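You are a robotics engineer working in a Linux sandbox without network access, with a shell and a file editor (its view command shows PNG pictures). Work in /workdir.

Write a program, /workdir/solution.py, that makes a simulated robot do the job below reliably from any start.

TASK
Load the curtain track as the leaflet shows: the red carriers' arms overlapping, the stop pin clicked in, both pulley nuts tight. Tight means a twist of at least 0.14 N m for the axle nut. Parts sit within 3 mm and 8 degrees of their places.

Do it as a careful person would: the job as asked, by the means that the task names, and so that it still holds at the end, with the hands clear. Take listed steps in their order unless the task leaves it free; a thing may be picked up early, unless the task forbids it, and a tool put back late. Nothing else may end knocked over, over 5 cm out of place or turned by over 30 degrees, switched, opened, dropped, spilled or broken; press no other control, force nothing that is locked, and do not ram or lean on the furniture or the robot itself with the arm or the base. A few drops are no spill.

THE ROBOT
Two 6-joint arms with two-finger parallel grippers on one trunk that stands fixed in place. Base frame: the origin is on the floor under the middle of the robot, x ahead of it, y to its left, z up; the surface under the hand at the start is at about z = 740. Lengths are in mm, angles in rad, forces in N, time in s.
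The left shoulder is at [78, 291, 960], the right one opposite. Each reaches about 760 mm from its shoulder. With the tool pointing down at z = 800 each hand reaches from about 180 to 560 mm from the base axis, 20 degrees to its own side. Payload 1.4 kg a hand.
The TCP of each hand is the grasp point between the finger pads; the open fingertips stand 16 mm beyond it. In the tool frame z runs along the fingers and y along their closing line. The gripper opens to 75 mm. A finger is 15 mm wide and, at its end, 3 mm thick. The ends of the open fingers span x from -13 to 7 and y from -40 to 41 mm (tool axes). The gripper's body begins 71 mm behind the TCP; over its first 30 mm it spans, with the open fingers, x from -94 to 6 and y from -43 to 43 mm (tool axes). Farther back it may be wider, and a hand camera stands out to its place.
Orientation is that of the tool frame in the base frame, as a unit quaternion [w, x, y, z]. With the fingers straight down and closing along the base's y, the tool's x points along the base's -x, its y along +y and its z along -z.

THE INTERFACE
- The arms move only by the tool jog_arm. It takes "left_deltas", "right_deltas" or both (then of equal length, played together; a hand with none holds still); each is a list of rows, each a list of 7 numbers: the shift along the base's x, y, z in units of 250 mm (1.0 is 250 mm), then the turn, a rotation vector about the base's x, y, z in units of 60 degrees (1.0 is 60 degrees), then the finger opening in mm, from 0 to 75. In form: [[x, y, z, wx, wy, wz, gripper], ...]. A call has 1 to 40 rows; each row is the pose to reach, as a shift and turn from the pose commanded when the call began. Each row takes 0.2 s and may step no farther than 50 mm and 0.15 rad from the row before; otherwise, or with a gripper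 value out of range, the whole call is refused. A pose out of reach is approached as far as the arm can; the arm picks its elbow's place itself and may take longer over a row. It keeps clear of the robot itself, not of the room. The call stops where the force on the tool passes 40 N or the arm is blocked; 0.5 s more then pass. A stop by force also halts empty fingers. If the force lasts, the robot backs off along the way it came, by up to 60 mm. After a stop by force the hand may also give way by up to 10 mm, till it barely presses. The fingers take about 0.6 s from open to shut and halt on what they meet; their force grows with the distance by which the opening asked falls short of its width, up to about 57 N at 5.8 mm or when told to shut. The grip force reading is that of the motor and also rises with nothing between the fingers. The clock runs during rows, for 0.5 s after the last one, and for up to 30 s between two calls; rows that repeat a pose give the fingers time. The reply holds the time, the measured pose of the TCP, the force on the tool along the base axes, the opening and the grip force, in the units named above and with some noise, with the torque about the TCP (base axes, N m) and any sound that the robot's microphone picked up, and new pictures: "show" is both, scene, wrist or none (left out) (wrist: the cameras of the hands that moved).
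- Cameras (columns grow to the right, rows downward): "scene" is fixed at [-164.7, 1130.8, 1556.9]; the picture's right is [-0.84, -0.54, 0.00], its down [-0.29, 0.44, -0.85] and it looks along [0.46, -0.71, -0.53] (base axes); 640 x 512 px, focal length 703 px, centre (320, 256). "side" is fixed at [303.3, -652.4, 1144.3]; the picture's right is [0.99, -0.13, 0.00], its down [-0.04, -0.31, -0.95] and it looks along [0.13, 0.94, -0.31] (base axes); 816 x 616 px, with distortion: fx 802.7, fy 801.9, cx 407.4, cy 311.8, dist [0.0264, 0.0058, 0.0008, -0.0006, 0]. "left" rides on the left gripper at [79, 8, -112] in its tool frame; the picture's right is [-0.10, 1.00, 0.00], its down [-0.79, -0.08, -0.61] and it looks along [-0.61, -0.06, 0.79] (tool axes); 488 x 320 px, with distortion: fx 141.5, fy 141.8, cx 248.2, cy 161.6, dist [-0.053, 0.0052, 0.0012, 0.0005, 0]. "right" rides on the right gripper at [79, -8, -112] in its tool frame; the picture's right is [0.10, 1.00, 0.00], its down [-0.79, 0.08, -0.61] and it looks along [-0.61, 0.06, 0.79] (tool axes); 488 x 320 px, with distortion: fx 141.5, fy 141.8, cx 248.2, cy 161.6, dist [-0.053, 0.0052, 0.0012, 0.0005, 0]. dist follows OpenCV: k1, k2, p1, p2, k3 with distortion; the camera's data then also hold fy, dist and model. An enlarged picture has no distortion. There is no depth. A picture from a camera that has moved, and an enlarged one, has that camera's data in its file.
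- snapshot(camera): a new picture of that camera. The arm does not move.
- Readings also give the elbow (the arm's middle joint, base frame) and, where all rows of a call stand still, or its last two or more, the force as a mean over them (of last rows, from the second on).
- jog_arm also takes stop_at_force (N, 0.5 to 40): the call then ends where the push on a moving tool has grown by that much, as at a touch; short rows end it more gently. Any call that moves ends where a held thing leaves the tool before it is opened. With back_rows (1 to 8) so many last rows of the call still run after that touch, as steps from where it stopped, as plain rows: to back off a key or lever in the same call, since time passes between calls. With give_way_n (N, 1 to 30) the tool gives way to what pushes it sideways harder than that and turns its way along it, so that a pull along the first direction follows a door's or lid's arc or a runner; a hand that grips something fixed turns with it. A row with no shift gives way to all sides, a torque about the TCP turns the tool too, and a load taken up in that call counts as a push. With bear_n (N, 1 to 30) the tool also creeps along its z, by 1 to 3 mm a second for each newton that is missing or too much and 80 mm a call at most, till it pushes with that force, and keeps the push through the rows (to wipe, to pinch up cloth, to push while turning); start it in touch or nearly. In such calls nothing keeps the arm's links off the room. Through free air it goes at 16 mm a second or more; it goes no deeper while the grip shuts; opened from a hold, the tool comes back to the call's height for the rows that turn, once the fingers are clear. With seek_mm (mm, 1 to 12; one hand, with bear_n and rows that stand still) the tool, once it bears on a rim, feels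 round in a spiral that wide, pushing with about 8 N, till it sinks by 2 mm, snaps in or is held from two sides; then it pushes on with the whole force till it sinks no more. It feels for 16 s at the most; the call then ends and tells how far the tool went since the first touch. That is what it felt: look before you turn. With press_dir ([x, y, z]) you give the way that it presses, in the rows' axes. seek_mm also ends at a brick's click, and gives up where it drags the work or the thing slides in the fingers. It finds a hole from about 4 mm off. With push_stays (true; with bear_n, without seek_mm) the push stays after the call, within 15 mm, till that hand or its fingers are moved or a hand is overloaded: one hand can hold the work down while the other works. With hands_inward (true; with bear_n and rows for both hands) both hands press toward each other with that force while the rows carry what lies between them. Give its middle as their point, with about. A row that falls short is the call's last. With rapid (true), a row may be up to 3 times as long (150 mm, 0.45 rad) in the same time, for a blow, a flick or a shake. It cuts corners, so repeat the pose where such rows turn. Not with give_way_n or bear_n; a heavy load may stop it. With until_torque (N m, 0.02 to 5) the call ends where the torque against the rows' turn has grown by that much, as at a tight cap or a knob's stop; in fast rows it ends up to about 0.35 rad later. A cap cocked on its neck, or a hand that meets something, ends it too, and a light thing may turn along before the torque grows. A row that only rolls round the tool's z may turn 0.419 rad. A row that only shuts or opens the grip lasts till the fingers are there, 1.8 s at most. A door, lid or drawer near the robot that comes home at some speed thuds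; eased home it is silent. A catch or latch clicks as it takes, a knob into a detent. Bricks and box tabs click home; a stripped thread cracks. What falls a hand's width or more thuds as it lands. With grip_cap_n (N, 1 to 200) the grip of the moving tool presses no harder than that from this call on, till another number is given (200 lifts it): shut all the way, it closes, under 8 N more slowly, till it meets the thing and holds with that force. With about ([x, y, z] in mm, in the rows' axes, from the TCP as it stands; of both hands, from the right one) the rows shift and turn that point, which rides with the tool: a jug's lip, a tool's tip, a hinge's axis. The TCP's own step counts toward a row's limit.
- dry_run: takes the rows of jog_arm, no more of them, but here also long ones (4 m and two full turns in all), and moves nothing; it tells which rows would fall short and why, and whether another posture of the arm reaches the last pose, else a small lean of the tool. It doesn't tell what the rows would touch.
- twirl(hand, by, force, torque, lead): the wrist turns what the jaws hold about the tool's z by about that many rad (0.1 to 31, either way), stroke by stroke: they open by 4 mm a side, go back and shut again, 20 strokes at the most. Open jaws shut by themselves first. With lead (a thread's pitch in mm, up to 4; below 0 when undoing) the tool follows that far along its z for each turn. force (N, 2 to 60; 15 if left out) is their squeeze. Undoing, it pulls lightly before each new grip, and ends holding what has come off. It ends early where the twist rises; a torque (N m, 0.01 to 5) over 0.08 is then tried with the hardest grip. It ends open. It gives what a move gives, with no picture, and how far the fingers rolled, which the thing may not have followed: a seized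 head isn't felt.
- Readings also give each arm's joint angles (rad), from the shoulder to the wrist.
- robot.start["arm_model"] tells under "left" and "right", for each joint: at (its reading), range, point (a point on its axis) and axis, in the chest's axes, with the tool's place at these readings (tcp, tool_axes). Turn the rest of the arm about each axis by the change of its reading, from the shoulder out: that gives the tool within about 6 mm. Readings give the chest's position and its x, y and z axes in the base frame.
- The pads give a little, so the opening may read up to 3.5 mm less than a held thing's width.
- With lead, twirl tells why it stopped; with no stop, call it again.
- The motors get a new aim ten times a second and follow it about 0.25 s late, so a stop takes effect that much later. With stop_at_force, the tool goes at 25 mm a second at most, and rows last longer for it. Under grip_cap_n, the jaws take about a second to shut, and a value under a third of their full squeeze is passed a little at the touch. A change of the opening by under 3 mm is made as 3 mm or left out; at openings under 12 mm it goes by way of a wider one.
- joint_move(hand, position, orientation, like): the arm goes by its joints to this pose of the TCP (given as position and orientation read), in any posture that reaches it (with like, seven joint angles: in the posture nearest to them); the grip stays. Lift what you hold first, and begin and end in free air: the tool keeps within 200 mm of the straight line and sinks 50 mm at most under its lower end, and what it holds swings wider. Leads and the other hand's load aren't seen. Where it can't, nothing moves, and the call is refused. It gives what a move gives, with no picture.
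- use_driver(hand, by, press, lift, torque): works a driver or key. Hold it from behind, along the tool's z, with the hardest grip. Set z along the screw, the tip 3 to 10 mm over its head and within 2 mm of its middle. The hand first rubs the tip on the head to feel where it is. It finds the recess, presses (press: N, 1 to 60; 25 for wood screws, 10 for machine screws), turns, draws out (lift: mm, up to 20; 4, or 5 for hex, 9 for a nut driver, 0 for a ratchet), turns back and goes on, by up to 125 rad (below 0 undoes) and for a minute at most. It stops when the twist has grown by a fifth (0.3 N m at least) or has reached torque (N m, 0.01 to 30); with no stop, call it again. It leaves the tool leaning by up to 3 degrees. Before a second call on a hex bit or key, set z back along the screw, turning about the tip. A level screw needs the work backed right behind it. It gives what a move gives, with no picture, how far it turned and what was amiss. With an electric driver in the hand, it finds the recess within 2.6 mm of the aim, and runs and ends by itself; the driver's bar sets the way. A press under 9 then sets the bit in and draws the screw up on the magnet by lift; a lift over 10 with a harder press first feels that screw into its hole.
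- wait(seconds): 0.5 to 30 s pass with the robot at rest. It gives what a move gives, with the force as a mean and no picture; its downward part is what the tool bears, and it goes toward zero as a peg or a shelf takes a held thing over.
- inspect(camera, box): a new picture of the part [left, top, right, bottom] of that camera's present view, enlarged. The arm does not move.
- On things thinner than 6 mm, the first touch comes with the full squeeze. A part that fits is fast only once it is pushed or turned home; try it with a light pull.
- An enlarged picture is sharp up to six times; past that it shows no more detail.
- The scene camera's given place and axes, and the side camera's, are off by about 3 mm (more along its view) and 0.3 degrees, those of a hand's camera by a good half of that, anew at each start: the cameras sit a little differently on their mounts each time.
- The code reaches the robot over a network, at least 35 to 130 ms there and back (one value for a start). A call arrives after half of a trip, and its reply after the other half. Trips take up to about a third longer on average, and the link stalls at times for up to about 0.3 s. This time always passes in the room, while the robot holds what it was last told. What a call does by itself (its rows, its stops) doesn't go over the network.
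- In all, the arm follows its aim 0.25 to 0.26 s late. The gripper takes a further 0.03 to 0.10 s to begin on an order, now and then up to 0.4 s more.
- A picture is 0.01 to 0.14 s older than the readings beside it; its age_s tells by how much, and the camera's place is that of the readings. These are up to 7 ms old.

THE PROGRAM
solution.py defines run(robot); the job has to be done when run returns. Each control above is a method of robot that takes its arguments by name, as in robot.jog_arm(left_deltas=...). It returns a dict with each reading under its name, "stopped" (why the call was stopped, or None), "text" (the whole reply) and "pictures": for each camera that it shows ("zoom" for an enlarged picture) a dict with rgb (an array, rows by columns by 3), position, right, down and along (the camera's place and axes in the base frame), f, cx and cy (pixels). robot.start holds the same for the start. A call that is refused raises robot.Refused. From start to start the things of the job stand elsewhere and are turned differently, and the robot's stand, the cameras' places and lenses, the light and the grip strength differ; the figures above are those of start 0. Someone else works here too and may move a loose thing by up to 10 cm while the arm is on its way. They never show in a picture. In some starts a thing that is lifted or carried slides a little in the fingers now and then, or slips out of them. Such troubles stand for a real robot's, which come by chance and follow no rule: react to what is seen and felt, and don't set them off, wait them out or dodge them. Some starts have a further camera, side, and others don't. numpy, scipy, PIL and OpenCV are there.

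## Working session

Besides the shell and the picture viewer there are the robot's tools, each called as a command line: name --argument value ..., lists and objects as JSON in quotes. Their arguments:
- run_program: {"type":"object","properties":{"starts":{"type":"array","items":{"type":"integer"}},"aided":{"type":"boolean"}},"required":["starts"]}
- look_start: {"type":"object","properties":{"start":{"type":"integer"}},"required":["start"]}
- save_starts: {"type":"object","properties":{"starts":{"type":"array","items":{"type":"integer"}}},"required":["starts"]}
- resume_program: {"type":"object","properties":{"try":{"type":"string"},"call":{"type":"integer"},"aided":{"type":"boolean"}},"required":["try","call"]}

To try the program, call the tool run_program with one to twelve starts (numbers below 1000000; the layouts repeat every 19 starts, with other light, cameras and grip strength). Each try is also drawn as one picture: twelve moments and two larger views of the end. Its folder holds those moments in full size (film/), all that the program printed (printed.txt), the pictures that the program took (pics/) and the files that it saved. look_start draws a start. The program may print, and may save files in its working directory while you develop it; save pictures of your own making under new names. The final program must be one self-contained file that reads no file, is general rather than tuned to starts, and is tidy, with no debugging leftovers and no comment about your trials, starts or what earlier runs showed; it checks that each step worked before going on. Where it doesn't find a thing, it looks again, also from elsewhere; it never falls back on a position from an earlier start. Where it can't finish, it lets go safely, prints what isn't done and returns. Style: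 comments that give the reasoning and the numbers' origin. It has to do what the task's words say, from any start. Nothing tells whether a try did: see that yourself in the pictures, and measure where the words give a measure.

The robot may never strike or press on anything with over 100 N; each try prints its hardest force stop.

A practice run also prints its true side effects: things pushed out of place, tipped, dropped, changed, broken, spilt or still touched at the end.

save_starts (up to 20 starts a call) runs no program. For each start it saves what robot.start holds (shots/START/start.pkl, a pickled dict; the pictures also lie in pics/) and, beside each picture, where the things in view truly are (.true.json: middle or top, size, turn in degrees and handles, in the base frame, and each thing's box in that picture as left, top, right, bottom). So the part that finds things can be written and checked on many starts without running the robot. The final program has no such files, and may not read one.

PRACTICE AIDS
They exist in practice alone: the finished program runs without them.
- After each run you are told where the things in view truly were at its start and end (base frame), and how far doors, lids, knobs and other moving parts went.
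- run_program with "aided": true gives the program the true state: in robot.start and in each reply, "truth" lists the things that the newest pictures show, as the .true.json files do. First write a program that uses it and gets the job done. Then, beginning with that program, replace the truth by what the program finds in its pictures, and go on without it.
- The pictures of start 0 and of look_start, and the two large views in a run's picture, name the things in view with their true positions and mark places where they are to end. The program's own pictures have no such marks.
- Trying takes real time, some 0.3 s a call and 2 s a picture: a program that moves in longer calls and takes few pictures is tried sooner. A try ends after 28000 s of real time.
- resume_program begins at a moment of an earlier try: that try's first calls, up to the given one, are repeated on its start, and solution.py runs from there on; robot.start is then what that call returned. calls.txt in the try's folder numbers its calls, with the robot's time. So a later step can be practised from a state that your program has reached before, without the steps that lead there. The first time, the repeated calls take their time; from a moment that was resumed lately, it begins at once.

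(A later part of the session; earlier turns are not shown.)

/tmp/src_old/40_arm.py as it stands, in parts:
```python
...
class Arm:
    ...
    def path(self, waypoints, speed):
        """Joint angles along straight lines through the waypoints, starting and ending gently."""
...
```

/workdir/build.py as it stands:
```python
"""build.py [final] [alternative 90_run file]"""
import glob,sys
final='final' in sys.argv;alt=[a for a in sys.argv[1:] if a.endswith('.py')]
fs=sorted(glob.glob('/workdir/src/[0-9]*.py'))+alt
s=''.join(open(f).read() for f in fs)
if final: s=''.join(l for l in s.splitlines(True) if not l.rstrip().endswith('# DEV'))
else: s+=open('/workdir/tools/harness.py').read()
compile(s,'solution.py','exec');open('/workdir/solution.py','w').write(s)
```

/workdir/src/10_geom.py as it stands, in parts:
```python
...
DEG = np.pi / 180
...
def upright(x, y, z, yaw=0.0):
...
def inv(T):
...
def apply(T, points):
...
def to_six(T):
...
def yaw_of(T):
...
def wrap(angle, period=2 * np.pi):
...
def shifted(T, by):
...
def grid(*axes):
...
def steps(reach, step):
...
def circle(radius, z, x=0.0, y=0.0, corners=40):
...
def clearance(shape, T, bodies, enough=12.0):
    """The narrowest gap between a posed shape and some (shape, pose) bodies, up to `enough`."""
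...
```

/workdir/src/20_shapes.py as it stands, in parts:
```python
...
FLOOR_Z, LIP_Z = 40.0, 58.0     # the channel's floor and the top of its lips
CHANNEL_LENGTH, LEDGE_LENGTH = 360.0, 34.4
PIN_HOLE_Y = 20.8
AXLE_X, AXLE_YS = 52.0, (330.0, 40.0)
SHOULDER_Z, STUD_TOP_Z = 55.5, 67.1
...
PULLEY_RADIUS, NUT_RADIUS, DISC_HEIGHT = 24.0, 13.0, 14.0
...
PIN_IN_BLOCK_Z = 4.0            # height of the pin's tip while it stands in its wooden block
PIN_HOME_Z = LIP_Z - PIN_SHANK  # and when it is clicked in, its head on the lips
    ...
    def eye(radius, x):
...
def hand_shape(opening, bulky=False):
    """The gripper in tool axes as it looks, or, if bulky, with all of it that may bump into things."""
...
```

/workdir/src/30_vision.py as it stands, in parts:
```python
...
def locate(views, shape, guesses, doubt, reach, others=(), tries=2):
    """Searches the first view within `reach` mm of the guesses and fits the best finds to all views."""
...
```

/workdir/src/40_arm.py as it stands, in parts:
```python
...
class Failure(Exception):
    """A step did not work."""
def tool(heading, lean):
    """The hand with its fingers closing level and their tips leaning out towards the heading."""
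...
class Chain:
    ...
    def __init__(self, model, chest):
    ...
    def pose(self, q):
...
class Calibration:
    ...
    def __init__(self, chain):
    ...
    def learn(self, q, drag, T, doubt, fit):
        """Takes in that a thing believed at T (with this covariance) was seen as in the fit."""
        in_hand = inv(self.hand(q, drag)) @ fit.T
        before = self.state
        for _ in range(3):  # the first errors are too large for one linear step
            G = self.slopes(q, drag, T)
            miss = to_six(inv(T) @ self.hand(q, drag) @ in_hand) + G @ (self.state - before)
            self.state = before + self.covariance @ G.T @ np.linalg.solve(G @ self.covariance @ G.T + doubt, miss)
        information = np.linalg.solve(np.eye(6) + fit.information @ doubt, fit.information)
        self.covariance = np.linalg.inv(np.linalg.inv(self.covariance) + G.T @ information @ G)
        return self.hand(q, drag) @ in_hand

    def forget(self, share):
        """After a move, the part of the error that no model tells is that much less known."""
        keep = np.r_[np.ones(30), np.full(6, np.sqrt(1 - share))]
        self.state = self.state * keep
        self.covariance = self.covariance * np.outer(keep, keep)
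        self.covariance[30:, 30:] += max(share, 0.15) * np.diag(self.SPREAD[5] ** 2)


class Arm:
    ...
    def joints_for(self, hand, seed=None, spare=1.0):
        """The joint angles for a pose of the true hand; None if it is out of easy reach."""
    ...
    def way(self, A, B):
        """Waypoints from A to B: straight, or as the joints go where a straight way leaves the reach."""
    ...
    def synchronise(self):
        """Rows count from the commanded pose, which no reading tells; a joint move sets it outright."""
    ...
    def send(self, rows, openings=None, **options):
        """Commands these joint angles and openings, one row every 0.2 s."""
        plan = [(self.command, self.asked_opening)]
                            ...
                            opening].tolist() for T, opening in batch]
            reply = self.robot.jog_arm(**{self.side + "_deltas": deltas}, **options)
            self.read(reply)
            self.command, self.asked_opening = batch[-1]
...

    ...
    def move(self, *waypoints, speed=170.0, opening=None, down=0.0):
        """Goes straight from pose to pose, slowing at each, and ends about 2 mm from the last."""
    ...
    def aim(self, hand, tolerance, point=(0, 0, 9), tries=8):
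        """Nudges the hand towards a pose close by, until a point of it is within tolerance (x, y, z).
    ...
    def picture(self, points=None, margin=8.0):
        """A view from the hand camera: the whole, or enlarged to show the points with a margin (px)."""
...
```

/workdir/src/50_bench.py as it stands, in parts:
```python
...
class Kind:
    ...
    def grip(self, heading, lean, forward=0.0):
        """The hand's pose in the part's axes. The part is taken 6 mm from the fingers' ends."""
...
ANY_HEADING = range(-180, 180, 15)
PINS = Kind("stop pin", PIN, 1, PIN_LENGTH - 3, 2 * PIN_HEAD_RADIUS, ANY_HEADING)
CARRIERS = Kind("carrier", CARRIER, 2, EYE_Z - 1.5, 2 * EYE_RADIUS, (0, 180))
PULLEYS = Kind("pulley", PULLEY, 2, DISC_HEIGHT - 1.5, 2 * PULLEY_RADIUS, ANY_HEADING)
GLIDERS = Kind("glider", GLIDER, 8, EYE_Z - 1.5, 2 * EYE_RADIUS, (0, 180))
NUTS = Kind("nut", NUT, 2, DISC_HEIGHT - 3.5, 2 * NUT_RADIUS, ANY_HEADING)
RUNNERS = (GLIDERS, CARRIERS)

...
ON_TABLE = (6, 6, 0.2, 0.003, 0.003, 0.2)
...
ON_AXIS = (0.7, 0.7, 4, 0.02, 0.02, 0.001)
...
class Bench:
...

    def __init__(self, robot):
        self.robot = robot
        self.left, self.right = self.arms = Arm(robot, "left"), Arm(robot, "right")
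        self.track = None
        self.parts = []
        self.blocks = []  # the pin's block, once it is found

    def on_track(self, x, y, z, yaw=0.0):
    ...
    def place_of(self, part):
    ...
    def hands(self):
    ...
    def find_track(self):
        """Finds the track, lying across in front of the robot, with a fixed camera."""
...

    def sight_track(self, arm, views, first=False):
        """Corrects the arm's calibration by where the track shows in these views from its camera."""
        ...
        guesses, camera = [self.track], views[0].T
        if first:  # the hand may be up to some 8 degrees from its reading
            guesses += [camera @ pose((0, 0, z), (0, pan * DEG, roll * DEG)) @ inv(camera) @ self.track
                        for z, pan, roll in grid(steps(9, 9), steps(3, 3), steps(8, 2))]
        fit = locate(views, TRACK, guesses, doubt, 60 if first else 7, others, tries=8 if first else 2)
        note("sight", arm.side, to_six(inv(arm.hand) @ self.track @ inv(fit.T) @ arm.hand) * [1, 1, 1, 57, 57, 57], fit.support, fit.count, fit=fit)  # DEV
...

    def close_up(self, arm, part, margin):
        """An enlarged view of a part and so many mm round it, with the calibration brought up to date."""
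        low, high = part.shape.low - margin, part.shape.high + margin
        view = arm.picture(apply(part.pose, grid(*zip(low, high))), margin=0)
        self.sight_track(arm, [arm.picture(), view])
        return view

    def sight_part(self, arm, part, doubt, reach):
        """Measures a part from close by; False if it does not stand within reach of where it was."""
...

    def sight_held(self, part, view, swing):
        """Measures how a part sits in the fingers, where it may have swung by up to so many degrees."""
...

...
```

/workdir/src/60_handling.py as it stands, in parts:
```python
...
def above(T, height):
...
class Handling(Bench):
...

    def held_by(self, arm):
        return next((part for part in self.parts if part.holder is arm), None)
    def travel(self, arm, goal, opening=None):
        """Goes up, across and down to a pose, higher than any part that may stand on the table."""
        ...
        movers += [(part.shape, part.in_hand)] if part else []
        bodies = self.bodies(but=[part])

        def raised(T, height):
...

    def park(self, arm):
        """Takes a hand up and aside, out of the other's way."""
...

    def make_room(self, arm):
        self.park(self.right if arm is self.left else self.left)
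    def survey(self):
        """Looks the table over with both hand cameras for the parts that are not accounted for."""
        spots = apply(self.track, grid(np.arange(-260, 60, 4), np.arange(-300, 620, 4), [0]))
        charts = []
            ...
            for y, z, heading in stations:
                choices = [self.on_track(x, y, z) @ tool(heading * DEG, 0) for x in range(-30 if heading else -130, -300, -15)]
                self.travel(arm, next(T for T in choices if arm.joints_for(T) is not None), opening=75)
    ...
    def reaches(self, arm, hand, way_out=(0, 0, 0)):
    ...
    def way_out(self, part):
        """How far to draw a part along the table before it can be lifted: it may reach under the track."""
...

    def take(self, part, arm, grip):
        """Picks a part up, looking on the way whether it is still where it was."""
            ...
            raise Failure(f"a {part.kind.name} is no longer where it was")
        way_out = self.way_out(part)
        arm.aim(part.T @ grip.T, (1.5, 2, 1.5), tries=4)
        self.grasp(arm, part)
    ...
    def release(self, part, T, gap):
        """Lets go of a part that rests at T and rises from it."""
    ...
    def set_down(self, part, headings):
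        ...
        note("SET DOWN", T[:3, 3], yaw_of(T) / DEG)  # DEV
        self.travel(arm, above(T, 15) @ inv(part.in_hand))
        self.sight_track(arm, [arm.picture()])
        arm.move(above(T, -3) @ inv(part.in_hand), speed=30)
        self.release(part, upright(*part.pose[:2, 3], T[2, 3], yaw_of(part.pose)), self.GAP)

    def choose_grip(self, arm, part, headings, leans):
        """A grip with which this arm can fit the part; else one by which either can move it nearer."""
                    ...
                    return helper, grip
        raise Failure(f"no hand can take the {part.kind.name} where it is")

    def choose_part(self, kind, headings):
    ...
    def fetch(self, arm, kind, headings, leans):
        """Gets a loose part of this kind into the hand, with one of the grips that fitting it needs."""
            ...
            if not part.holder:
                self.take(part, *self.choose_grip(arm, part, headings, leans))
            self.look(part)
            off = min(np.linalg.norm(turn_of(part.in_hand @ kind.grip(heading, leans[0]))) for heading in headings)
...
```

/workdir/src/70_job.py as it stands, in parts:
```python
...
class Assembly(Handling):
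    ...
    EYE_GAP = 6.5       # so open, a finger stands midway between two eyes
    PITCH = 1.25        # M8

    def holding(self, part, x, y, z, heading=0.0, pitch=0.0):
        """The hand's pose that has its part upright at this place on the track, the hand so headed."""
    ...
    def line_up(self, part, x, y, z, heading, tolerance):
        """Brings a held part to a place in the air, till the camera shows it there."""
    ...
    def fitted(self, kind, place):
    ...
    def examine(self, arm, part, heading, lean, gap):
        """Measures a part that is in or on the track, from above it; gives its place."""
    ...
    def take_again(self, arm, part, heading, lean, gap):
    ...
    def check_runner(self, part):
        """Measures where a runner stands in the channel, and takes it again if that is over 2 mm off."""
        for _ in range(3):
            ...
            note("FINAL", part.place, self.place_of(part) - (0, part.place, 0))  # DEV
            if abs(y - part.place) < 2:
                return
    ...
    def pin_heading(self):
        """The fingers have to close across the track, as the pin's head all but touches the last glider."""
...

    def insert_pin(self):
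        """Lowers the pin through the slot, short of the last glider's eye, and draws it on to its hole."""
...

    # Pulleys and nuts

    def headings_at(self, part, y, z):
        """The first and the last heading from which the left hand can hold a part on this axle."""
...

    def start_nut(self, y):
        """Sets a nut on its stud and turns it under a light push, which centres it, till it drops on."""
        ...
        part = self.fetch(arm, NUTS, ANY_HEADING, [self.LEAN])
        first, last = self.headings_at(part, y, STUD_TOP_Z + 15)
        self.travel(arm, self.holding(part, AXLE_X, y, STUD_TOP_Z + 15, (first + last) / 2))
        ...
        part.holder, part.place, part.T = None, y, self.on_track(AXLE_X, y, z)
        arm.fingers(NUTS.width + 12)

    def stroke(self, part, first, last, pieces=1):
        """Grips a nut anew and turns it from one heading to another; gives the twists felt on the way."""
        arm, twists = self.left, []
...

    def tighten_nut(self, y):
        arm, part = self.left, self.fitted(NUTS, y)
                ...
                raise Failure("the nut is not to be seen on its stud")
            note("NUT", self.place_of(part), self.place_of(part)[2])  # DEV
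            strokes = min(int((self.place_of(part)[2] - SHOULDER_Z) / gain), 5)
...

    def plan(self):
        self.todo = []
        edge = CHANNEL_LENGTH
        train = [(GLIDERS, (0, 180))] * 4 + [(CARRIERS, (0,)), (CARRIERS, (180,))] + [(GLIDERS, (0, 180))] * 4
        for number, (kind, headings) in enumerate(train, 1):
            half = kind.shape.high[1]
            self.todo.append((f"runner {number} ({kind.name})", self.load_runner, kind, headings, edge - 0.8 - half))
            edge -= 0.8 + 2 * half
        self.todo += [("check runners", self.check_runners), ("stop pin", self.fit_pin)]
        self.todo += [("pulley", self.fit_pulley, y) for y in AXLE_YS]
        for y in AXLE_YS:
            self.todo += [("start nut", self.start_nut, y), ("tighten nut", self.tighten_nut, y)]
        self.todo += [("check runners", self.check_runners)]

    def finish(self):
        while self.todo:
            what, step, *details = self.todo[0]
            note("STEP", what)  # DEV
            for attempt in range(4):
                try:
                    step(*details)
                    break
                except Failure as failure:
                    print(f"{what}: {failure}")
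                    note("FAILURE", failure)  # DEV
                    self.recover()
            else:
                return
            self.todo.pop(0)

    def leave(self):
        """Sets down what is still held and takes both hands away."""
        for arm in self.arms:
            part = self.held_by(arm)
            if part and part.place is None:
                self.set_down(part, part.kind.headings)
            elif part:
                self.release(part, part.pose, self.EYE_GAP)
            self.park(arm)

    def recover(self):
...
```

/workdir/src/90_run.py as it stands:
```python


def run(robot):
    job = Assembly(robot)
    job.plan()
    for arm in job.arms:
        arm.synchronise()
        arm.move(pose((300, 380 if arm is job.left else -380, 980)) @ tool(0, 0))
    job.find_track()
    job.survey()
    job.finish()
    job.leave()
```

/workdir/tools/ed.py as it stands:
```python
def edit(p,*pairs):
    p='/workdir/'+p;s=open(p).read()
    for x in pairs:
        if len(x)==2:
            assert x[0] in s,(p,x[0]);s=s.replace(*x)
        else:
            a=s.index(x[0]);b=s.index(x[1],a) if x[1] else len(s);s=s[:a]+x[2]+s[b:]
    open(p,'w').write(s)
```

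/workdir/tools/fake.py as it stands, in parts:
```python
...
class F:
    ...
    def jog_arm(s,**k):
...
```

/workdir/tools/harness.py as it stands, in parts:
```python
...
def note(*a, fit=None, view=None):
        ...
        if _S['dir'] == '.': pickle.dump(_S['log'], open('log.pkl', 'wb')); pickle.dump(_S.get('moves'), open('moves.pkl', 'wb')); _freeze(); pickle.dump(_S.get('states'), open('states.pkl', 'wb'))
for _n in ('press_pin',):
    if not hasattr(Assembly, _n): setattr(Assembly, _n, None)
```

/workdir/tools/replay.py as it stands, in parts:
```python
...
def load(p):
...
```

View /workdir/pics/m.png

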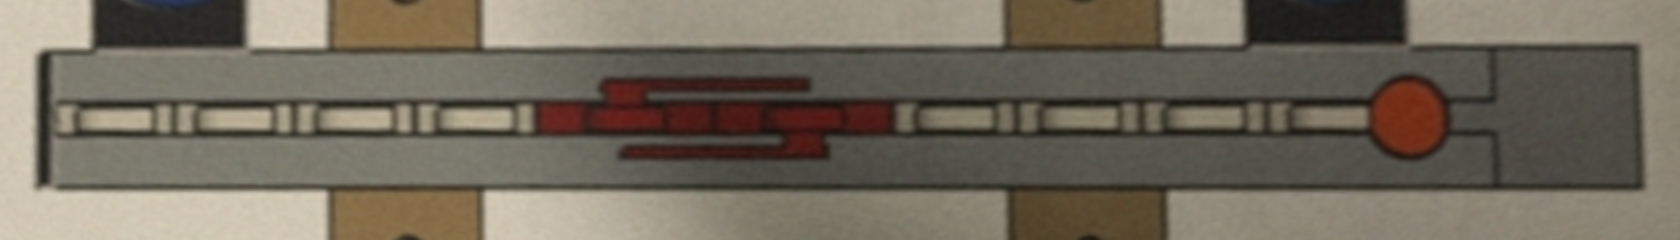

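```bash
cd /workdir && for r in 020_start45 020_start46 020_start47 022_start45; do echo $r $(grep -c sight runs/$r/dev.txt); grep sight runs/$r/dev.txt | awk '$(NF-2)<0.55 || $(NF-1)<80 {printf "%s:%s:%s/%s ", $1,$4,$(NF-2),$(NF-1)}'; echo;  grep "held\| part " runs/$r/dev.txt | awk '$(NF-2)<0.6 {printf "%s:%s:%s/%s ", $1,$3,$(NF-2),$(NF-1)}'; echo; done; cat src/35_detect.py; sed -n '/^def search/,$p' src/30_vision.py
```

```text
020_start45 195

99:held:0.58/86 274:held:0.58/93 738:held:0.35/79 738:held:0.57/87 750:part:0.12/65 
020_start46 209

478:part:0.59/124 
020_start47 201

101:held:0.54/87 107:held:0.57/90 113:held:0.54/89 119:held:0.52/91 125:held:0.53/91 131:held:0.54/89 137:held:0.55/88 143:held:0.56/84 149:held:0.56/89 388:held:0.20/319 770:held:0.54/81 775:held:0.54/80 
022_start45 101
697:right:0.16/910 701:right:0.39/944 
690:held:0.52/68 697:part:0.24/82 701:part:0.23/80 793:held:0.47/85 793:held:0.25/48 793:held:0.28/103 821:held:0.48/85 821:held:0.26/50 821:held:0.35/33 824:held:0.52/86 842:held:0.49/81 842:held:0.49/84 842:held:0.46/53 845:held:0.50/84 864:held:0.52/80 868:part:0.59/65 


# ---------------------------------------------------------------------------------------------
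# Spotting the loose parts by their colour
# ---------------------------------------------------------------------------------------------

# Ranges of log(red / green) and log(blue / green), counted from the table's own, which takes out the
# camera's colour cast. Brass glares, so its range runs up to white.
BARE = 0
COLOURS = {BARE: ((-0.04, 0.035), (-0.07, 0.045)), WHITE: ((0.06, 0.18), (-0.04, 0.13)),
           RED: ((0.45, 2), (-0.2, 0.3)), BLUE: ((-1, 0), (0.3, 2)),
           BRASS: ((0.06, 0.55), (-2, 0.14)), ORANGE: ((0.4, 1.3), (-1.5, -0.12))}


class Chart:
    """A view of the table, sorted by colour, in which things that are known already are blanked out."""

    def __init__(self, view, spots, known, hands):
        self.view, self.known = view, list(known)
        self.free = np.ones(view.rgb.shape[:2], np.uint8)
        for body in known + hands:
            self.blank(body)
        levels = np.log(cv2.GaussianBlur(view.rgb, (0, 0), 0.7) + 6)
        self.chroma = levels[..., [0, 2]] - levels[..., 1:2]
        self.chroma -= np.median(self.at(self.chroma, spots)[self.at(self.free, spots) > 0], axis=0)

    def blank(self, body):
        shape, T = body
        for solid in shape.solids:
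            corners = apply(T, solid.rings.reshape(-1, 3))
            if apply(inv(self.view.T), corners)[:, 2].min() > 0:
                hull = cv2.convexHull(np.round(self.view.project(corners)).astype(np.int32))
                cv2.fillConvexPoly(self.free, hull, 0)
                cv2.polylines(self.free, [hull], True, 0, 2)

    def at(self, image, points):
        """The image's values where the points show; zero outside it."""
        pixels = np.clip(np.round(self.view.project(points)).astype(int), -1, self.view.size)
        return np.pad(image, [(0, 1), (0, 1)] + [(0, 0)] * (image.ndim - 2))[pixels[..., 1], pixels[..., 0]]

    def shows(self, paint):
        low, high = np.array(COLOURS[paint]).T
        return ((self.chroma > low) & (self.chroma < high)).all(2).astype(np.float32)

    def evidence(self, paint, points):
        """Its own colour speaks for a thing, bare table against it; anything else may be hiding it."""
        return self.at(self.shows(paint) * self.free - 2 * self.shows(BARE), points)


def spot(shape, count, charts, spots, yaws):
    """The poses of up to `count` things of this shape that stand on the given spots of the table."""
    paint = shape.solids[-1].paint
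    probes = np.concatenate([s.centre + 0.7 * (s.rings[:, ::s.rings.shape[1] // 4].reshape(-1, 3) - s.centre)
                             for s in shape.solids if s.paint == paint and s.crisp])
    turns = [upright(0, 0, 0, yaw) for yaw in yaws]
    crown = spots + (0, 0, shape.high[2] - 4)
    spots = spots[sum(c.evidence(paint, crown[:, None] + circle(7, 0, corners=8)).max(1) for c in charts) > 0]
    # The leaflet and the floor may be as pale as a glider, but they have no bare table round them.
    ring = spots[:, None] + circle(30, 0, corners=12)
    foreign = (sum(c.at(c.free, ring) for c in charts) > 0) & (sum(c.at(c.shows(BARE), ring) for c in charts) == 0)
    spots = spots[foreign.mean(1) < 0.45]
    found = []
    for _ in range(count + 10):
        if len(found) == count or not len(spots):
            break
        points = spots[:, None, None] + np.array([apply(turn, probes) for turn in turns])
        votes = np.array([chart.evidence(paint, points).mean(2) for chart in charts])
        where, turn = np.unravel_index(votes.sum(0).argmax(), votes.shape[1:])
        if votes[:, where, turn].sum() < 0.5:
            break
        guess = shifted(turns[turn], spots[where])
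        witnesses = [charts[i] for i in np.argsort(-votes[:, where, turn])[:3] if votes[i, where, turn] > 0]
        nudges = np.array([0, 30, -30, 60, -60, 90]) * DEG if len(yaws) > 1 else [0]
        fit = max((Fit([chart.view for chart in witnesses], shape, guess @ upright(0, 0, 0, nudge),
                       [5, 5, 1, 0.004, 0.004, 0.3], witnesses[0].known, (4, 2.5, 1.6, 1.2, 0.9), spacing=3)
                   for nudge in nudges), key=lambda f: f.support)
        note("spot", paint, fit.T[:3, 3], yaw_of(fit.T) / DEG, votes[:, where, turn].sum(), fit.support)  # DEV
        spots = spots[np.linalg.norm(spots - spots[where], axis=1) > (22 if fit.support > 0.5 else 8)]
        if fit.support > 0.5:
            found.append(upright(*fit.T[:2, 3], guess[2, 3], yaw_of(fit.T)))
            for chart in charts:
                chart.blank((shape, fit.T))
                chart.known.append((shape, fit.T))
    return found
def search(view, shape, poses, reach, blur, others=(), keep=3):
    """Slides each pose's outline across the picture by up to `reach` pixels; gives the best poses."""
    soft = cv2.GaussianBlur(view.rgb, (0, 0), blur)
    gain = np.hypot(blur, 0.8) / 8
    by_x, by_y = cv2.Sobel(soft, -1, 1, 0) * gain, cv2.Sobel(soft, -1, 0, 1) * gain
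    # One map of edge strength for each of 12 directions; capped, so that faint edges count too.
    whole = np.sqrt((by_x ** 2 + by_y ** 2).sum(2))
    maps = []
    for angle in np.arange(12) * np.pi / 12:
        across = np.linalg.norm(by_x * np.cos(angle) + by_y * np.sin(angle), axis=2)
        maps.append((across / (whole + 1e-3)) ** 4 * whole / (whole + 8))
    maps = np.pad(np.array(maps, np.float32), ((0, 0), (1, 1), (1, 1)), constant_values=0.2)
    slides = grid(steps(reach, blur), steps(reach, blur))
    results = []
    for T in poses:
        outline = Outline(view, shape, T, others, spacing=3 * blur)
        if len(outline) < 8:
            continue
        which = np.round(np.arctan2(outline.across[:, 1], outline.across[:, 0]) * 12 / np.pi).astype(int) % 12
        at = np.clip(np.round(outline.pixels + slides[:, None]).astype(int) + 1, 0, view.size + 1)
        score = maps[which, at[..., 1], at[..., 0]].mean(1)
        depth = np.median(apply(inv(view.T) @ T, outline.points)[:, 2])
        for _ in range(2):
            best = score.argmax()
            results.append((score[best], shifted(T, view.T[:3, :2] @ (slides[best] / view.focal) * depth)))
            score[np.linalg.norm(slides - slides[best], axis=1) < 4 * blur] = 0
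    return [T for _, T in sorted(results, key=lambda r: -r[0])[:keep]]


def enlarged(robot, camera, view, points, margin):
    """A new picture of the part of a camera's view that holds the points, at most six times enlarged."""
    pixels = np.clip(view.project(points), 0, view.size)
    low, high = pixels.min(0) - margin, pixels.max(0) + margin
    half = np.clip(((high - low) / view.size).max(), 1 / 6, 0.9) * view.size / 2
    middle = np.clip((low + high) / 2, half, view.size - half)
    return View(robot.inspect(camera=camera, box=np.r_[middle - half, middle + half].tolist())["pictures"]["zoom"])


def locate(views, shape, guesses, doubt, reach, others=(), tries=2):
    """Searches the first view within `reach` mm of the guesses and fits the best finds to all views."""
    view = views[0]
    distance = np.linalg.norm(apply(guesses[0], shape.skeleton) - view.eye, axis=1).min()
    reach *= view.focal[0] / distance
    blur = np.clip(reach / 25, 1.5, 4)
    starts = search(view, shape, guesses, reach, blur, others, keep=tries) or guesses[:1]
    fits = [Fit(views, shape, guesses[0], doubt, others, (1.6 * blur, 2, 1.3, 0.9), start) for start in starts]
    return max(fits, key=lambda fit: fit.support)
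```

```bash
cd /workdir && cat > /tmp/e.py <<'E'
import sys;sys.path.insert(0,'tools')
from ed import edit
edit('src/35_detect.py',
("range(count + 10)","range(count + 20)"),
("        spots = spots[np.linalg.norm(spots - spots[where], axis=1) > (22 if fit.support > 0.5 else 8)]\n",
 "        near_miss = 0.3 < fit.support <= 0.5\n        spots = spots[np.linalg.norm(spots - spots[where], axis=1) > (8 if near_miss else 20)]\n"))
edit('src/40_arm.py',
('''    def forget(self, share):''','''    def distrust(self):
        """What was learned may be off by a centimetre, as after the links have bent under a load."""
        self.covariance = self.covariance + np.diag(np.r_[np.zeros(6), 0.2 * self.SPREAD[1], np.zeros(24)] ** 2)

    def forget(self, share):'''),
('''            reply = self.robot.jog_arm(**{self.side + "_deltas": deltas}, **options)
''','''            reply = self.robot.jog_arm(**{self.side + "_deltas": deltas}, **options)
'''))
edit('src/50_bench.py',
("RUNNERS = (GLIDERS, CARRIERS)","RUNNERS, DISCS = (GLIDERS, CARRIERS), (PULLEYS, NUTS)"),
("def sight_track(self, arm, views, first=False):","def sight_track(self, arm, views, wide=False):"),
("        if first:  #","        if wide:  #"),
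("60 if first else 7, others, tries=8 if first else 2","60 if wide else 7, others, tries=8 if wide else 2"),
('''        view = arm.picture(apply(part.pose, grid(*zip(low, high))), margin=0)
        self.sight_track(arm, [arm.picture(), view])
        return view
''','''        for _ in range(2):
            whole, view = arm.picture(), arm.picture(apply(part.pose, grid(*zip(low, high))), margin=0)
            if self.sight_track(arm, [whole, view]):
                break
            arm.calibration.distrust()
            if not self.sight_track(arm, [whole], wide=True):
                break
            view.T = whole.T
        return view
'''),
('''    def sight_held(self, part, view, swing):''','','''    def fit_held(self, part, view, swing):
        """Looks for a part in the fingers, where it may have swung by up to so many degrees."""
        pinch = pose((0, 0, part.kind.grip_z))
        pinch[:3, :3] = part.in_hand[:3, :3].T
        turns = sorted(grid(steps(swing / 2, 12), steps(swing, 12), [0]) * DEG, key=np.linalg.norm)
        guesses = [part.pose @ pinch @ pose(turn=turn) @ inv(pinch) for turn in turns]
        doubt = (1 + swing / 4) * np.array([1, 1, 1, 0.03, 0.03, 0.03])
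        fit = locate([view], part.shape, guesses, doubt, 6 + swing / 8, self.bodies(but=[part]) + self.hands(),
                     tries=2 + swing // 8)
        note("held", to_six(inv(part.pose) @ fit.T) * [1, 1, 1, 57, 57, 57], fit.support, fit.count, fit=fit)  # DEV
        return fit

    def look(self, part):
        """Measures a held part against the track and the hand; gives its place in the track's axes."""
        view, best, score = self.close_up(part.holder, part, 15), None, 0.4
        for swing in (0, 12, 60):
            fit = self.fit_held(part, view, swing)
            luck = 0.012 * np.sqrt(swing)  # a wider search finds more edges by chance
            if fit.support - luck > score:
                best, score = fit, fit.support - luck
            if score > 0.55:
                break
        if not best:
            raise Failure(f"the {part.kind.name} is not to be seen in the fingers")
        part.in_hand = inv(part.holder.hand) @ best.T
        note("AT", self.place_of(part), part.pose[:2, 2] * 57, wrap(yaw_of(part.pose), np.pi) * 57)  # DEV
        return self.place_of(part)
'''))
edit('src/60_handling.py',
('''        """Looks the table over with both hand cameras for the parts that are not accounted for."""
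''','''        """Looks the table over for the parts that are not accounted for, each time from other places."""
        aside = (0, -30, 30, -15, 15)[self.surveys % 5]
        self.surveys += 1
'''),
("self.on_track(x, y, z) @ tool(heading * DEG, 0) for x in range(-30 if heading else -130, -300, -15)]",
 "self.on_track(x, y + aside, z) @ tool(heading * DEG, 0)\n                           for x in range(-30 if heading else -130, -300, -15)]"),
('''    def held_by(self, arm):''','''    def __init__(self, robot):
        super().__init__(robot)
        self.surveys = 0

    def held_by(self, arm):'''),
('''        bodies = self.bodies(but=[part])
        spots = sorted(''','''        if part.kind is PINS:  # it stands only in its block
            return [above(self.blocks[0][1], PIN_IN_BLOCK_Z) @ upright(0, 0, 0, h * DEG) for h in headings]
        bodies = self.bodies(but=[part])
        spots = sorted('''),
('''        self.travel(arm, above(T, 15) @ inv(part.in_hand))
        self.sight_track(arm, [arm.picture()])
''','''        self.travel(arm, above(T, 20) @ inv(part.in_hand))
        self.sight_track(arm, [arm.picture()])
        arm.aim(above(T, 20) @ inv(part.in_hand), (1, 1, 3), part.in_hand[:3, 3], tries=4)
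'''),
('''    def choose_grip(self''','''    def drag(self, part):
        """Draws a pulley or nut out of a corner, by a corner of the shut fingertips in its bore."""
        arm, bodies, fingers = self.left, self.bodies(but=[part]), hand_shape(0, True)

        def hook(heading):
            return pose(apply(part.T, (0, 0, DISC_HEIGHT - 4))) @ tool(heading * DEG, 42 * DEG) @ pose((-6, 0, -14))

        def merit(heading, by):
            shifts = [share * by for share in (0, 0.3, 0.6, 1)]
            return (3 * min(clearance(fingers, shifted(hook(heading), shift), bodies, self.ROOM) for shift in shifts)
                    + 5 * min(clearance(part.shape, shifted(part.T, shift), bodies, 1) for shift in shifts[1:])
                    + min(clearance(part.shape, above(shifted(part.T, by), h), bodies, 20) for h in (0, FLOOR_Z - 7)))

        ways = [(h, by) for h in steps(60, 15) for by in circle(30, 0, corners=12) if self.reaches(arm, hook(h), by)]
        if not ways:
            raise Failure(f"the {part.kind.name} is out of reach")
        heading, by = max(ways, key=lambda way: merit(*way))
        note("DRAG", heading, by, merit(heading, by))  # DEV
        self.make_room(arm)
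        self.travel(arm, above(hook(heading), 2 * self.HOVER), opening=0)
        arm.move(above(hook(heading), 20), speed=60)
        self.confirm(arm, part, reach=14)
        arm.move(above(hook(heading), 8), speed=30)
        arm.aim(above(hook(heading), 8), (1.2, 1.2, 3))
        arm.move(hook(heading), speed=20)
        arm.move(shifted(hook(heading), by), speed=20, down=2)
        part.T = shifted(part.T, (arm.hand - hook(heading))[:3, 3] * (1, 1, 0))
        arm.move(above(arm.hand, self.HOVER), speed=60)
        self.confirm(arm, part, reach=25)

    def choose_grip(self'''),
('''        raise Failure(f"no hand can take the {part.kind.name} where it is")
''','''        if part.kind not in DISCS:
            raise Failure(f"no hand can take the {part.kind.name} where it is")
        return None
'''),
('''                self.take(part, *self.choose_grip(arm, part, headings, leans))
''','''                choice = self.choose_grip(arm, part, headings, leans)
                if not choice:
                    self.drag(part)
                    continue
                self.take(part, *choice)
'''),
('''    def take(self, part, arm, grip):''','''        way_out = self.way_out(part)
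        arm.aim(''','''    def confirm(self, arm, part, reach):
        """Measures a loose part anew. One that has been moved is forgotten, and so will be searched for."""
        if not self.sight_part(arm, part, ON_TABLE, reach):
            self.parts.remove(part)
            raise Failure(f"a {part.kind.name} is no longer where it was")

    def take(self, part, arm, grip):
        """Picks a part up, looking twice on the way whether it is still there."""
        note("TAKE", arm.side, part.kind.name, part.T[:3, 3], yaw_of(part.T) / DEG, grip.merit, grip.gap, grip.room)  # DEV
        self.make_room(arm)
        self.travel(arm, above(part.T @ grip.T, self.HOVER), opening=part.kind.width + grip.gap)
        self.confirm(arm, part, reach=14)
        arm.move(above(part.T @ grip.T, 28), speed=60)
        if grip.room < self.ROOM or grip.gap < self.GAP:
            arm.aim(above(part.T @ grip.T, 28), (1, 1, 4))
        arm.move(part.T @ grip.T, speed=50)
        self.confirm(arm, part, reach=6)
'''))
edit('src/70_job.py',
('''        for _ in range(3):
            y = self.examine(''','''        for limit in (1.5, 1.5, 2.2):
            y = self.examine('''),
("abs(y - part.place) < 2:","abs(y - part.place) < limit:"),
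("takes it again if that is over 2 mm off.","takes it again if it is not well within 3 mm."),
('''    def insert_pin(self):''','''    # Pulleys and nuts''','''    def insert_pin(self, heading):
        """Lowers the pin through the slot, a little short of its hole so as to pass the last glider's eye."""
        arm, short = self.right, PIN_HOLE_Y - 3
        part = self.fetch(arm, PINS, ANY_HEADING, [self.PIN_LEAN])
        self.travel(arm, self.holding(part, 0, short - 5, LIP_Z + 15, heading))
        self.line_up(part, 0, short, LIP_Z + 5, heading, tolerance=1.2)
        arm.move(self.holding(part, 0, short, FLOOR_Z + 7, heading), speed=25)
        if self.look(part)[2] > LIP_Z - 5:
            raise Failure("the pin did not pass the slot")
        part.place = PIN_HOLE_Y
        return part

    def press_pin(self, part, heading):
        """Bears down on the pin, harder each time, till its catch gives way and it jumps home by 7 mm."""
        arm, y = part.holder, PIN_HOLE_Y - 0.5  # under load the hand creeps ahead
        arm.fingers(0, 200)
        z = min(self.place_of(part)[2], FLOOR_Z + 4)  # from here down the catch resists
        for _ in range(3):
            self.line_up(part, 0, y, z, heading, tolerance=1.2)
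            arm.move(self.holding(part, 0, y, z - 3, heading), speed=20)
            if abs(self.look(part)[:2] - (0, y)).max() < 1.7:
                break
        unloaded = copy.deepcopy(arm.calibration)
        try:
            for force in range(4, 36, 4):  # the catch takes up to about 25 N; calls stop at 40
                if self.place_of(part)[2] < PIN_HOME_Z + 3:
                    break
                arm.move(self.holding(part, 0, y, self.place_of(part)[2] - 1, heading), speed=20, down=force)
                self.look(part)
            z = self.place_of(part)[2]
        finally:
            arm.calibration = unloaded  # what it has learned meanwhile is how the links bend
        arm.move(self.holding(part, 0, y, z, heading), speed=20)
        self.release(part, self.on_track(0, PIN_HOLE_Y, z), gap=10)

    def fit_pin(self):
        arm, heading = self.right, self.pin_heading()
        part = self.fitted(PINS, PIN_HOLE_Y) or self.insert_pin(heading)
        if not part.holder:
            self.take_again(arm, part, heading, self.PIN_LEAN, gap=10)
        self.press_pin(part, heading)
        if self.examine(arm, part, heading, self.PIN_LEAN, gap=10)[2] > PIN_HOME_Z + 3:
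            raise Failure("the pin has not clicked in")
        note("PIN", self.place_of(part))  # DEV

'''),
('''    def headings_at(self''','''    def start_nut(''','''    def headings_at(self, kind, y, z):
        """The first and the last heading from which the left hand can hold a part on this axle."""
        good = [h for h in range(-50, 60, 5)
                if self.left.joints_for(self.on_track(AXLE_X, y, z) @ kind.grip(h, self.LEAN)) is not None]
        if not good:
            raise Failure("the axle is out of reach")
        return max(good), min(good)

    def fit_pulley(self, y):
        """Lowers a pulley over the thin stud, centres it anew, and lowers it over the axle's shoulder."""
        arm, part, heading = self.left, self.fitted(PULLEYS, y), np.mean(self.headings_at(PULLEYS, y, FLOOR_Z))
        if not part:
            part = self.fetch(arm, PULLEYS, ANY_HEADING, [self.LEAN])
            self.travel(arm, self.holding(part, AXLE_X, y, STUD_TOP_Z + 15, heading))
            self.line_up(part, AXLE_X, y, STUD_TOP_Z + 5, heading, tolerance=1.5)
        elif not part.holder:
            self.take_again(arm, part, heading, self.LEAN, gap=12)
        self.line_up(part, AXLE_X, y, SHOULDER_Z + 4, heading, tolerance=1.2)
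        if self.place_of(part)[2] > STUD_TOP_Z - 3:
            raise Failure("the pulley did not go over the stud")
        part.place = y
        arm.move(self.holding(part, AXLE_X, y, FLOOR_Z, heading), speed=25)
        self.release(part, self.on_track(AXLE_X, y, self.place_of(part)[2]), gap=12)
        if self.examine(arm, part, heading, self.LEAN, gap=12)[2] > FLOOR_Z + 3:
            raise Failure("the pulley is not down on its axle")
        note("PULLEY", self.place_of(part))  # DEV

'''),
("first, last = self.headings_at(part, y, STUD_TOP_Z + 15)","first, last = self.headings_at(NUTS, y, STUD_TOP_Z + 15)"),
('''        arm.fingers(NUTS.width + 12)

    def stroke''','''        arm.fingers(NUTS.width + 12)
        return part

    def stroke'''),
('''    def tighten_nut(self, y):''','''            note("NUT"''','''    def fit_nut(self, y):
        arm, part = self.left, self.fitted(NUTS, y) or self.start_nut(y)
        first, last = self.headings_at(NUTS, y, self.place_of(part)[2])
        gain = self.PITCH * (first - last) / 360
        self.examine(arm, part, (first + last) / 2, self.LEAN, gap=12)
        for _ in range(20):
            if not self.sight_part(arm, part, ON_AXIS, 6):
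                self.examine(arm, part, (first + last) / 2, self.LEAN, gap=12)
'''),
('''    def plan(self):''','','''    def plan(self):
        """The leaflet's steps, each as what it is called, a method and its arguments."""
        todo, edge = [], CHANNEL_LENGTH
        # The second carrier goes in turned round, so that the two arms point at each other and overlap.
        train = [(GLIDERS, (0, 180))] * 4 + [(CARRIERS, (0,)), (CARRIERS, (180,))] + [(GLIDERS, (0, 180))] * 4
        for number, (kind, headings) in enumerate(train, 1):
            half = kind.shape.high[1]
            edge -= self.RUNNER_GAP + 2 * half
            todo.append((f"runner {number} (a {kind.name})", self.load_runner, kind, headings, edge + half))
        todo += [("stop pin", self.fit_pin), ("runners' places behind the pin", self.check_runners)]
        todo += [(f"pulley {number}", self.fit_pulley, y) for number, y in enumerate(AXLE_YS, 1)]
        todo += [(f"axle nut {number}", self.fit_nut, y) for number, y in enumerate(AXLE_YS, 1)]
        return [("finding the track", self.begin), *todo, ("last check of the runners' places", self.check_runners)]

    def begin(self):
        for arm in self.arms:
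            arm.synchronise()
            arm.move(self.rest(arm))
        self.find_track()

    def attempt(self, what, step, *arguments):
        """Tries a step several times; each one goes on from wherever the part then is."""
        note("STEP", what)  # DEV
        for _ in range(5):
            try:
                self.check_hands()
                step(*arguments)
                return True
            except (Failure, self.robot.Refused) as trouble:
                print(f"{what}: {trouble}")
                note("FAILURE", trouble)  # DEV
        return False

    def check_hands(self):
        """Forgets a part that has left the fingers, and opens fingers that were shut in vain."""
        for arm in self.arms:
            part = self.held_by(arm)
            if part:
                arm.fingers(0, self.HOLD)
                if arm.opening < 3:
                    self.parts.remove(part)
            if not self.held_by(arm) and arm.asked_opening == 0:
                arm.fingers(min(75, arm.opening + 8))

    def leave(self, arm):
        """Sets down what a hand still holds and takes the hand away."""
        part = self.held_by(arm)
        if part and part.place is None:
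            self.set_down(part, part.kind.headings)
        elif part:
            self.release(part, part.pose, self.EYE_GAP)
        if self.track is not None:
            self.park(arm)
'''),
("    PITCH = 1.25 ","    RUNNER_GAP = 0.7    # between the runners, measured on the leaflet's view from above\n    PITCH = 1.25 "))
edit('src/60_handling.py',
('''    def park(self, arm):''','''    def make_room(''','''    def rest(self, arm):
        """A pose up and aside, out of the other hand's way."""
        return pose((300, 380 if arm is self.left else -380, 980)) @ tool(0, 0)

    def park(self, arm):
        if np.linalg.norm((arm.hand - self.rest(arm))[:3, 3]) > 40:
            self.travel(arm, self.rest(arm))

'''))
open('src/90_run.py','w').write('''

def run(robot):
    job = Assembly(robot)
    todo = job.plan()
    try:
        while todo and job.attempt(*todo[0]):
            todo.pop(0)
    finally:
        for arm in job.arms:
            job.attempt(f"clearing the {arm.side} hand", job.leave, arm)
        print("Not done: " + ", ".join(step[0] for step in todo) if todo else "The curtain track is loaded.")
''')
E
python /tmp/e.py; sed -n 1,30p src/10_geom.py; cat tools/fake.py
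```

```text
from collections import namedtuple
from functools import cached_property, lru_cache

import cv2
import numpy as np
from scipy.spatial.transform import Rotation


# ---------------------------------------------------------------------------------------------
# Poses: 4 x 4 matrices, lengths in mm
# ---------------------------------------------------------------------------------------------

DEG = np.pi / 180


def unit(v):
    return v / np.maximum(np.linalg.norm(v, axis=-1, keepdims=True), 1e-12)


def pose(shift=(0, 0, 0), turn=(0, 0, 0)):
    T = np.eye(4)
    T[:3, :3] = cv2.Rodrigues(np.array(turn, float))[0]
    T[:3, 3] = shift
    return T


def upright(x, y, z, yaw=0.0):
    return pose((x, y, z), (0, 0, yaw))


"""a kinematic stand-in for the robot with perfect sight: catches slips of the pen, reach and planning trouble
fake.py layout [seed]  (seed scatters the parts by up to 10 cm)"""
import sys;sys.path.insert(0,'/workdir/tools')
import dev,time,traceback
from dev import *
Rot=Rotation
class F:
    class Refused(Exception): pass
    def __init__(s,n):
        s.start=pickle.load(open(f'/workdir/shots/{n}/start.pkl','rb'));s.A={h:Arm(s,h) for h in('left','right')};s.r=dict(s.start,pictures={},text='click',stopped=None);s.t=0;s.n=0;s.worst=[]
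    def joint_move(s,**k): return dict(s.r)
    def wait(s,**k): return dict(s.r)
    def jog_arm(s,**k):
        s.n+=1
        for h,a in s.A.items():
            rows=k.get(h+'_deltas')
            if rows is None: continue
            P=a.command;s.t+=.6+.2*len(rows);b=s.job;held=b.held_by(getattr(b,h))
            for r in rows:
                T=pose(turn=np.array(r[3:6])*np.pi/3)@a.command;T[:3,3]=a.command[:3,3]+250*np.array(r[:3])
                assert np.linalg.norm(T[:3,3]-P[:3,3])<50 and np.linalg.norm(turn_of(inv(P)@T))<.15,(T[:3,3]-P[:3,3],turn_of(inv(P)@T));P=T
                a.q,ok=a.chain.solve(T,a.q);assert ok
                op=r[6]
                near=[p for p in b.parts if np.linalg.norm(apply(T@p.in_hand if p.holder else p.T,(0,0,p.kind.grip_z))-apply(T,(1,0,9)))<8]
                if near: op=max(op,near[0].kind.width-.8)
                if CHECK:
                    c=clearance(hand_shape(round(op),True),T,b.bodies(but=near),4)
                    if held and held.place is None: c=min(c,clearance(held.shape,T@held.in_hand,b.bodies(but=[held])[1:],4))
                    if c<2: s.worst.append((b.todo[0][0] if b.todo else '',round(float(c),1)))
            a.command=T;x=Rot.from_matrix(T[:3,:3]).as_quat()
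            s.r.update({h+'_position':T[:3,3].tolist(),h+'_orientation':[x[3],*x[:3]],h+'_joint angles':np.insert(a.q,2,0).tolist(),h+'_opening':op,h+'_wrist_torque':[0,0,.4]})
        return dict(s.r)
    def snapshot(s,camera): return dict(text='',pictures={camera:s.start['pictures'][camera]})
    def inspect(s,camera,box): return dict(text='',pictures={'zoom':s.start['pictures'][camera]})
CHECK=os.environ.get('CHECK')
Arm.FRICTION=Arm.FRICTION*0;Arm.bearing=lambda s,q,d:0*q
for n in('sight_track','sight_part','sight_held','measure_mount'): setattr(Bench,n,lambda *a,**k:True)
Handling.survey=lambda s,*a:None
_po=Handling.set_down
def po(s,part,*a): print('   pass_on',part.kind.name,part.T[:2,3],round(yaw_of(part.T)/DEG),end=' ');_po(s,part,*a);print('->',part.T[:2,3])
Handling.set_down=po
def go(n,change=None):
    r=F(n);b=r.job=Assembly(r);b0=bench(n);b.track,b.parts=b0.track,b0.parts;t=time.time()
    if change: change(b)
    b.plan()
    for a in b.arms: b.park(a)
    b.finish()
    print(n,'left:',[x[0] for x in b.todo[:1]],'sim %.0f calls %d cpu %.0f'%(r.t,r.n,time.time()-t),{k:min(v for a,v in r.worst if a==k) for k,_ in r.worst},flush=True)
if __name__=='__main__':
    for n in (map(int,sys.argv[1:]) if sys.argv[1:] else range(19)): go(n)
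```

```bash
cd /workdir && cat > /tmp/e.py <<'E'
import sys;sys.path.insert(0,'tools')
from ed import edit
edit('src/10_geom.py',("from collections import namedtuple\n","import copy\nfrom collections import namedtuple\n"))
edit('tools/fake.py',("'sight_part','sight_held',","'sight_part',"),
("Handling.survey=","Bench.look=lambda s,p:s.place_of(p)\nBench.find_track=lambda s:None\nHandling.survey="),
("b.todo[0][0] if b.todo else ''","s.what"),
("    b.plan()","    print(n,",'''    todo=b.plan();r.what=''
    while todo:
        r.what=todo[0][0]
        if not b.attempt(*todo[0]): break
        todo.pop(0)
    for a in b.arms: b.leave(a)
'''),("b.todo[:1]","todo[:1]"),
("Handling.set_down=po","Handling.set_down=po\n_dr=Handling.drag\ndef dr(s,part): print('   drag',part.T[:2,3],end=' ');_dr(s,part);print('->',part.T[:2,3])\nHandling.drag=dr"))
edit('tools/harness.py',("for _n in ('press_pin',):","for _n in ('tighten_nut',):"))
E
python /tmp/e.py; python build.py; export OMP_NUM_THREADS=1; (CHECK=1 python tools/fake.py 4 2>&1 | uniq | cut -c1-250 | tail -20) & (CHECK=1 python tools/fake.py 17 2>&1 | uniq | cut -c1-250| tail -20); wait
```

```text
17 left: [] sim 898 calls 480 cpu 68 {'stop pin': 1.5}
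   pass_on glider [ 546. -144.] -22 -> [496.99 -14.5 ]
   drag [617. 415.] -> [617.   445.69]
4 left: [] sim 962 calls 519 cpu 106 {'pulley 2': -7.3}
```

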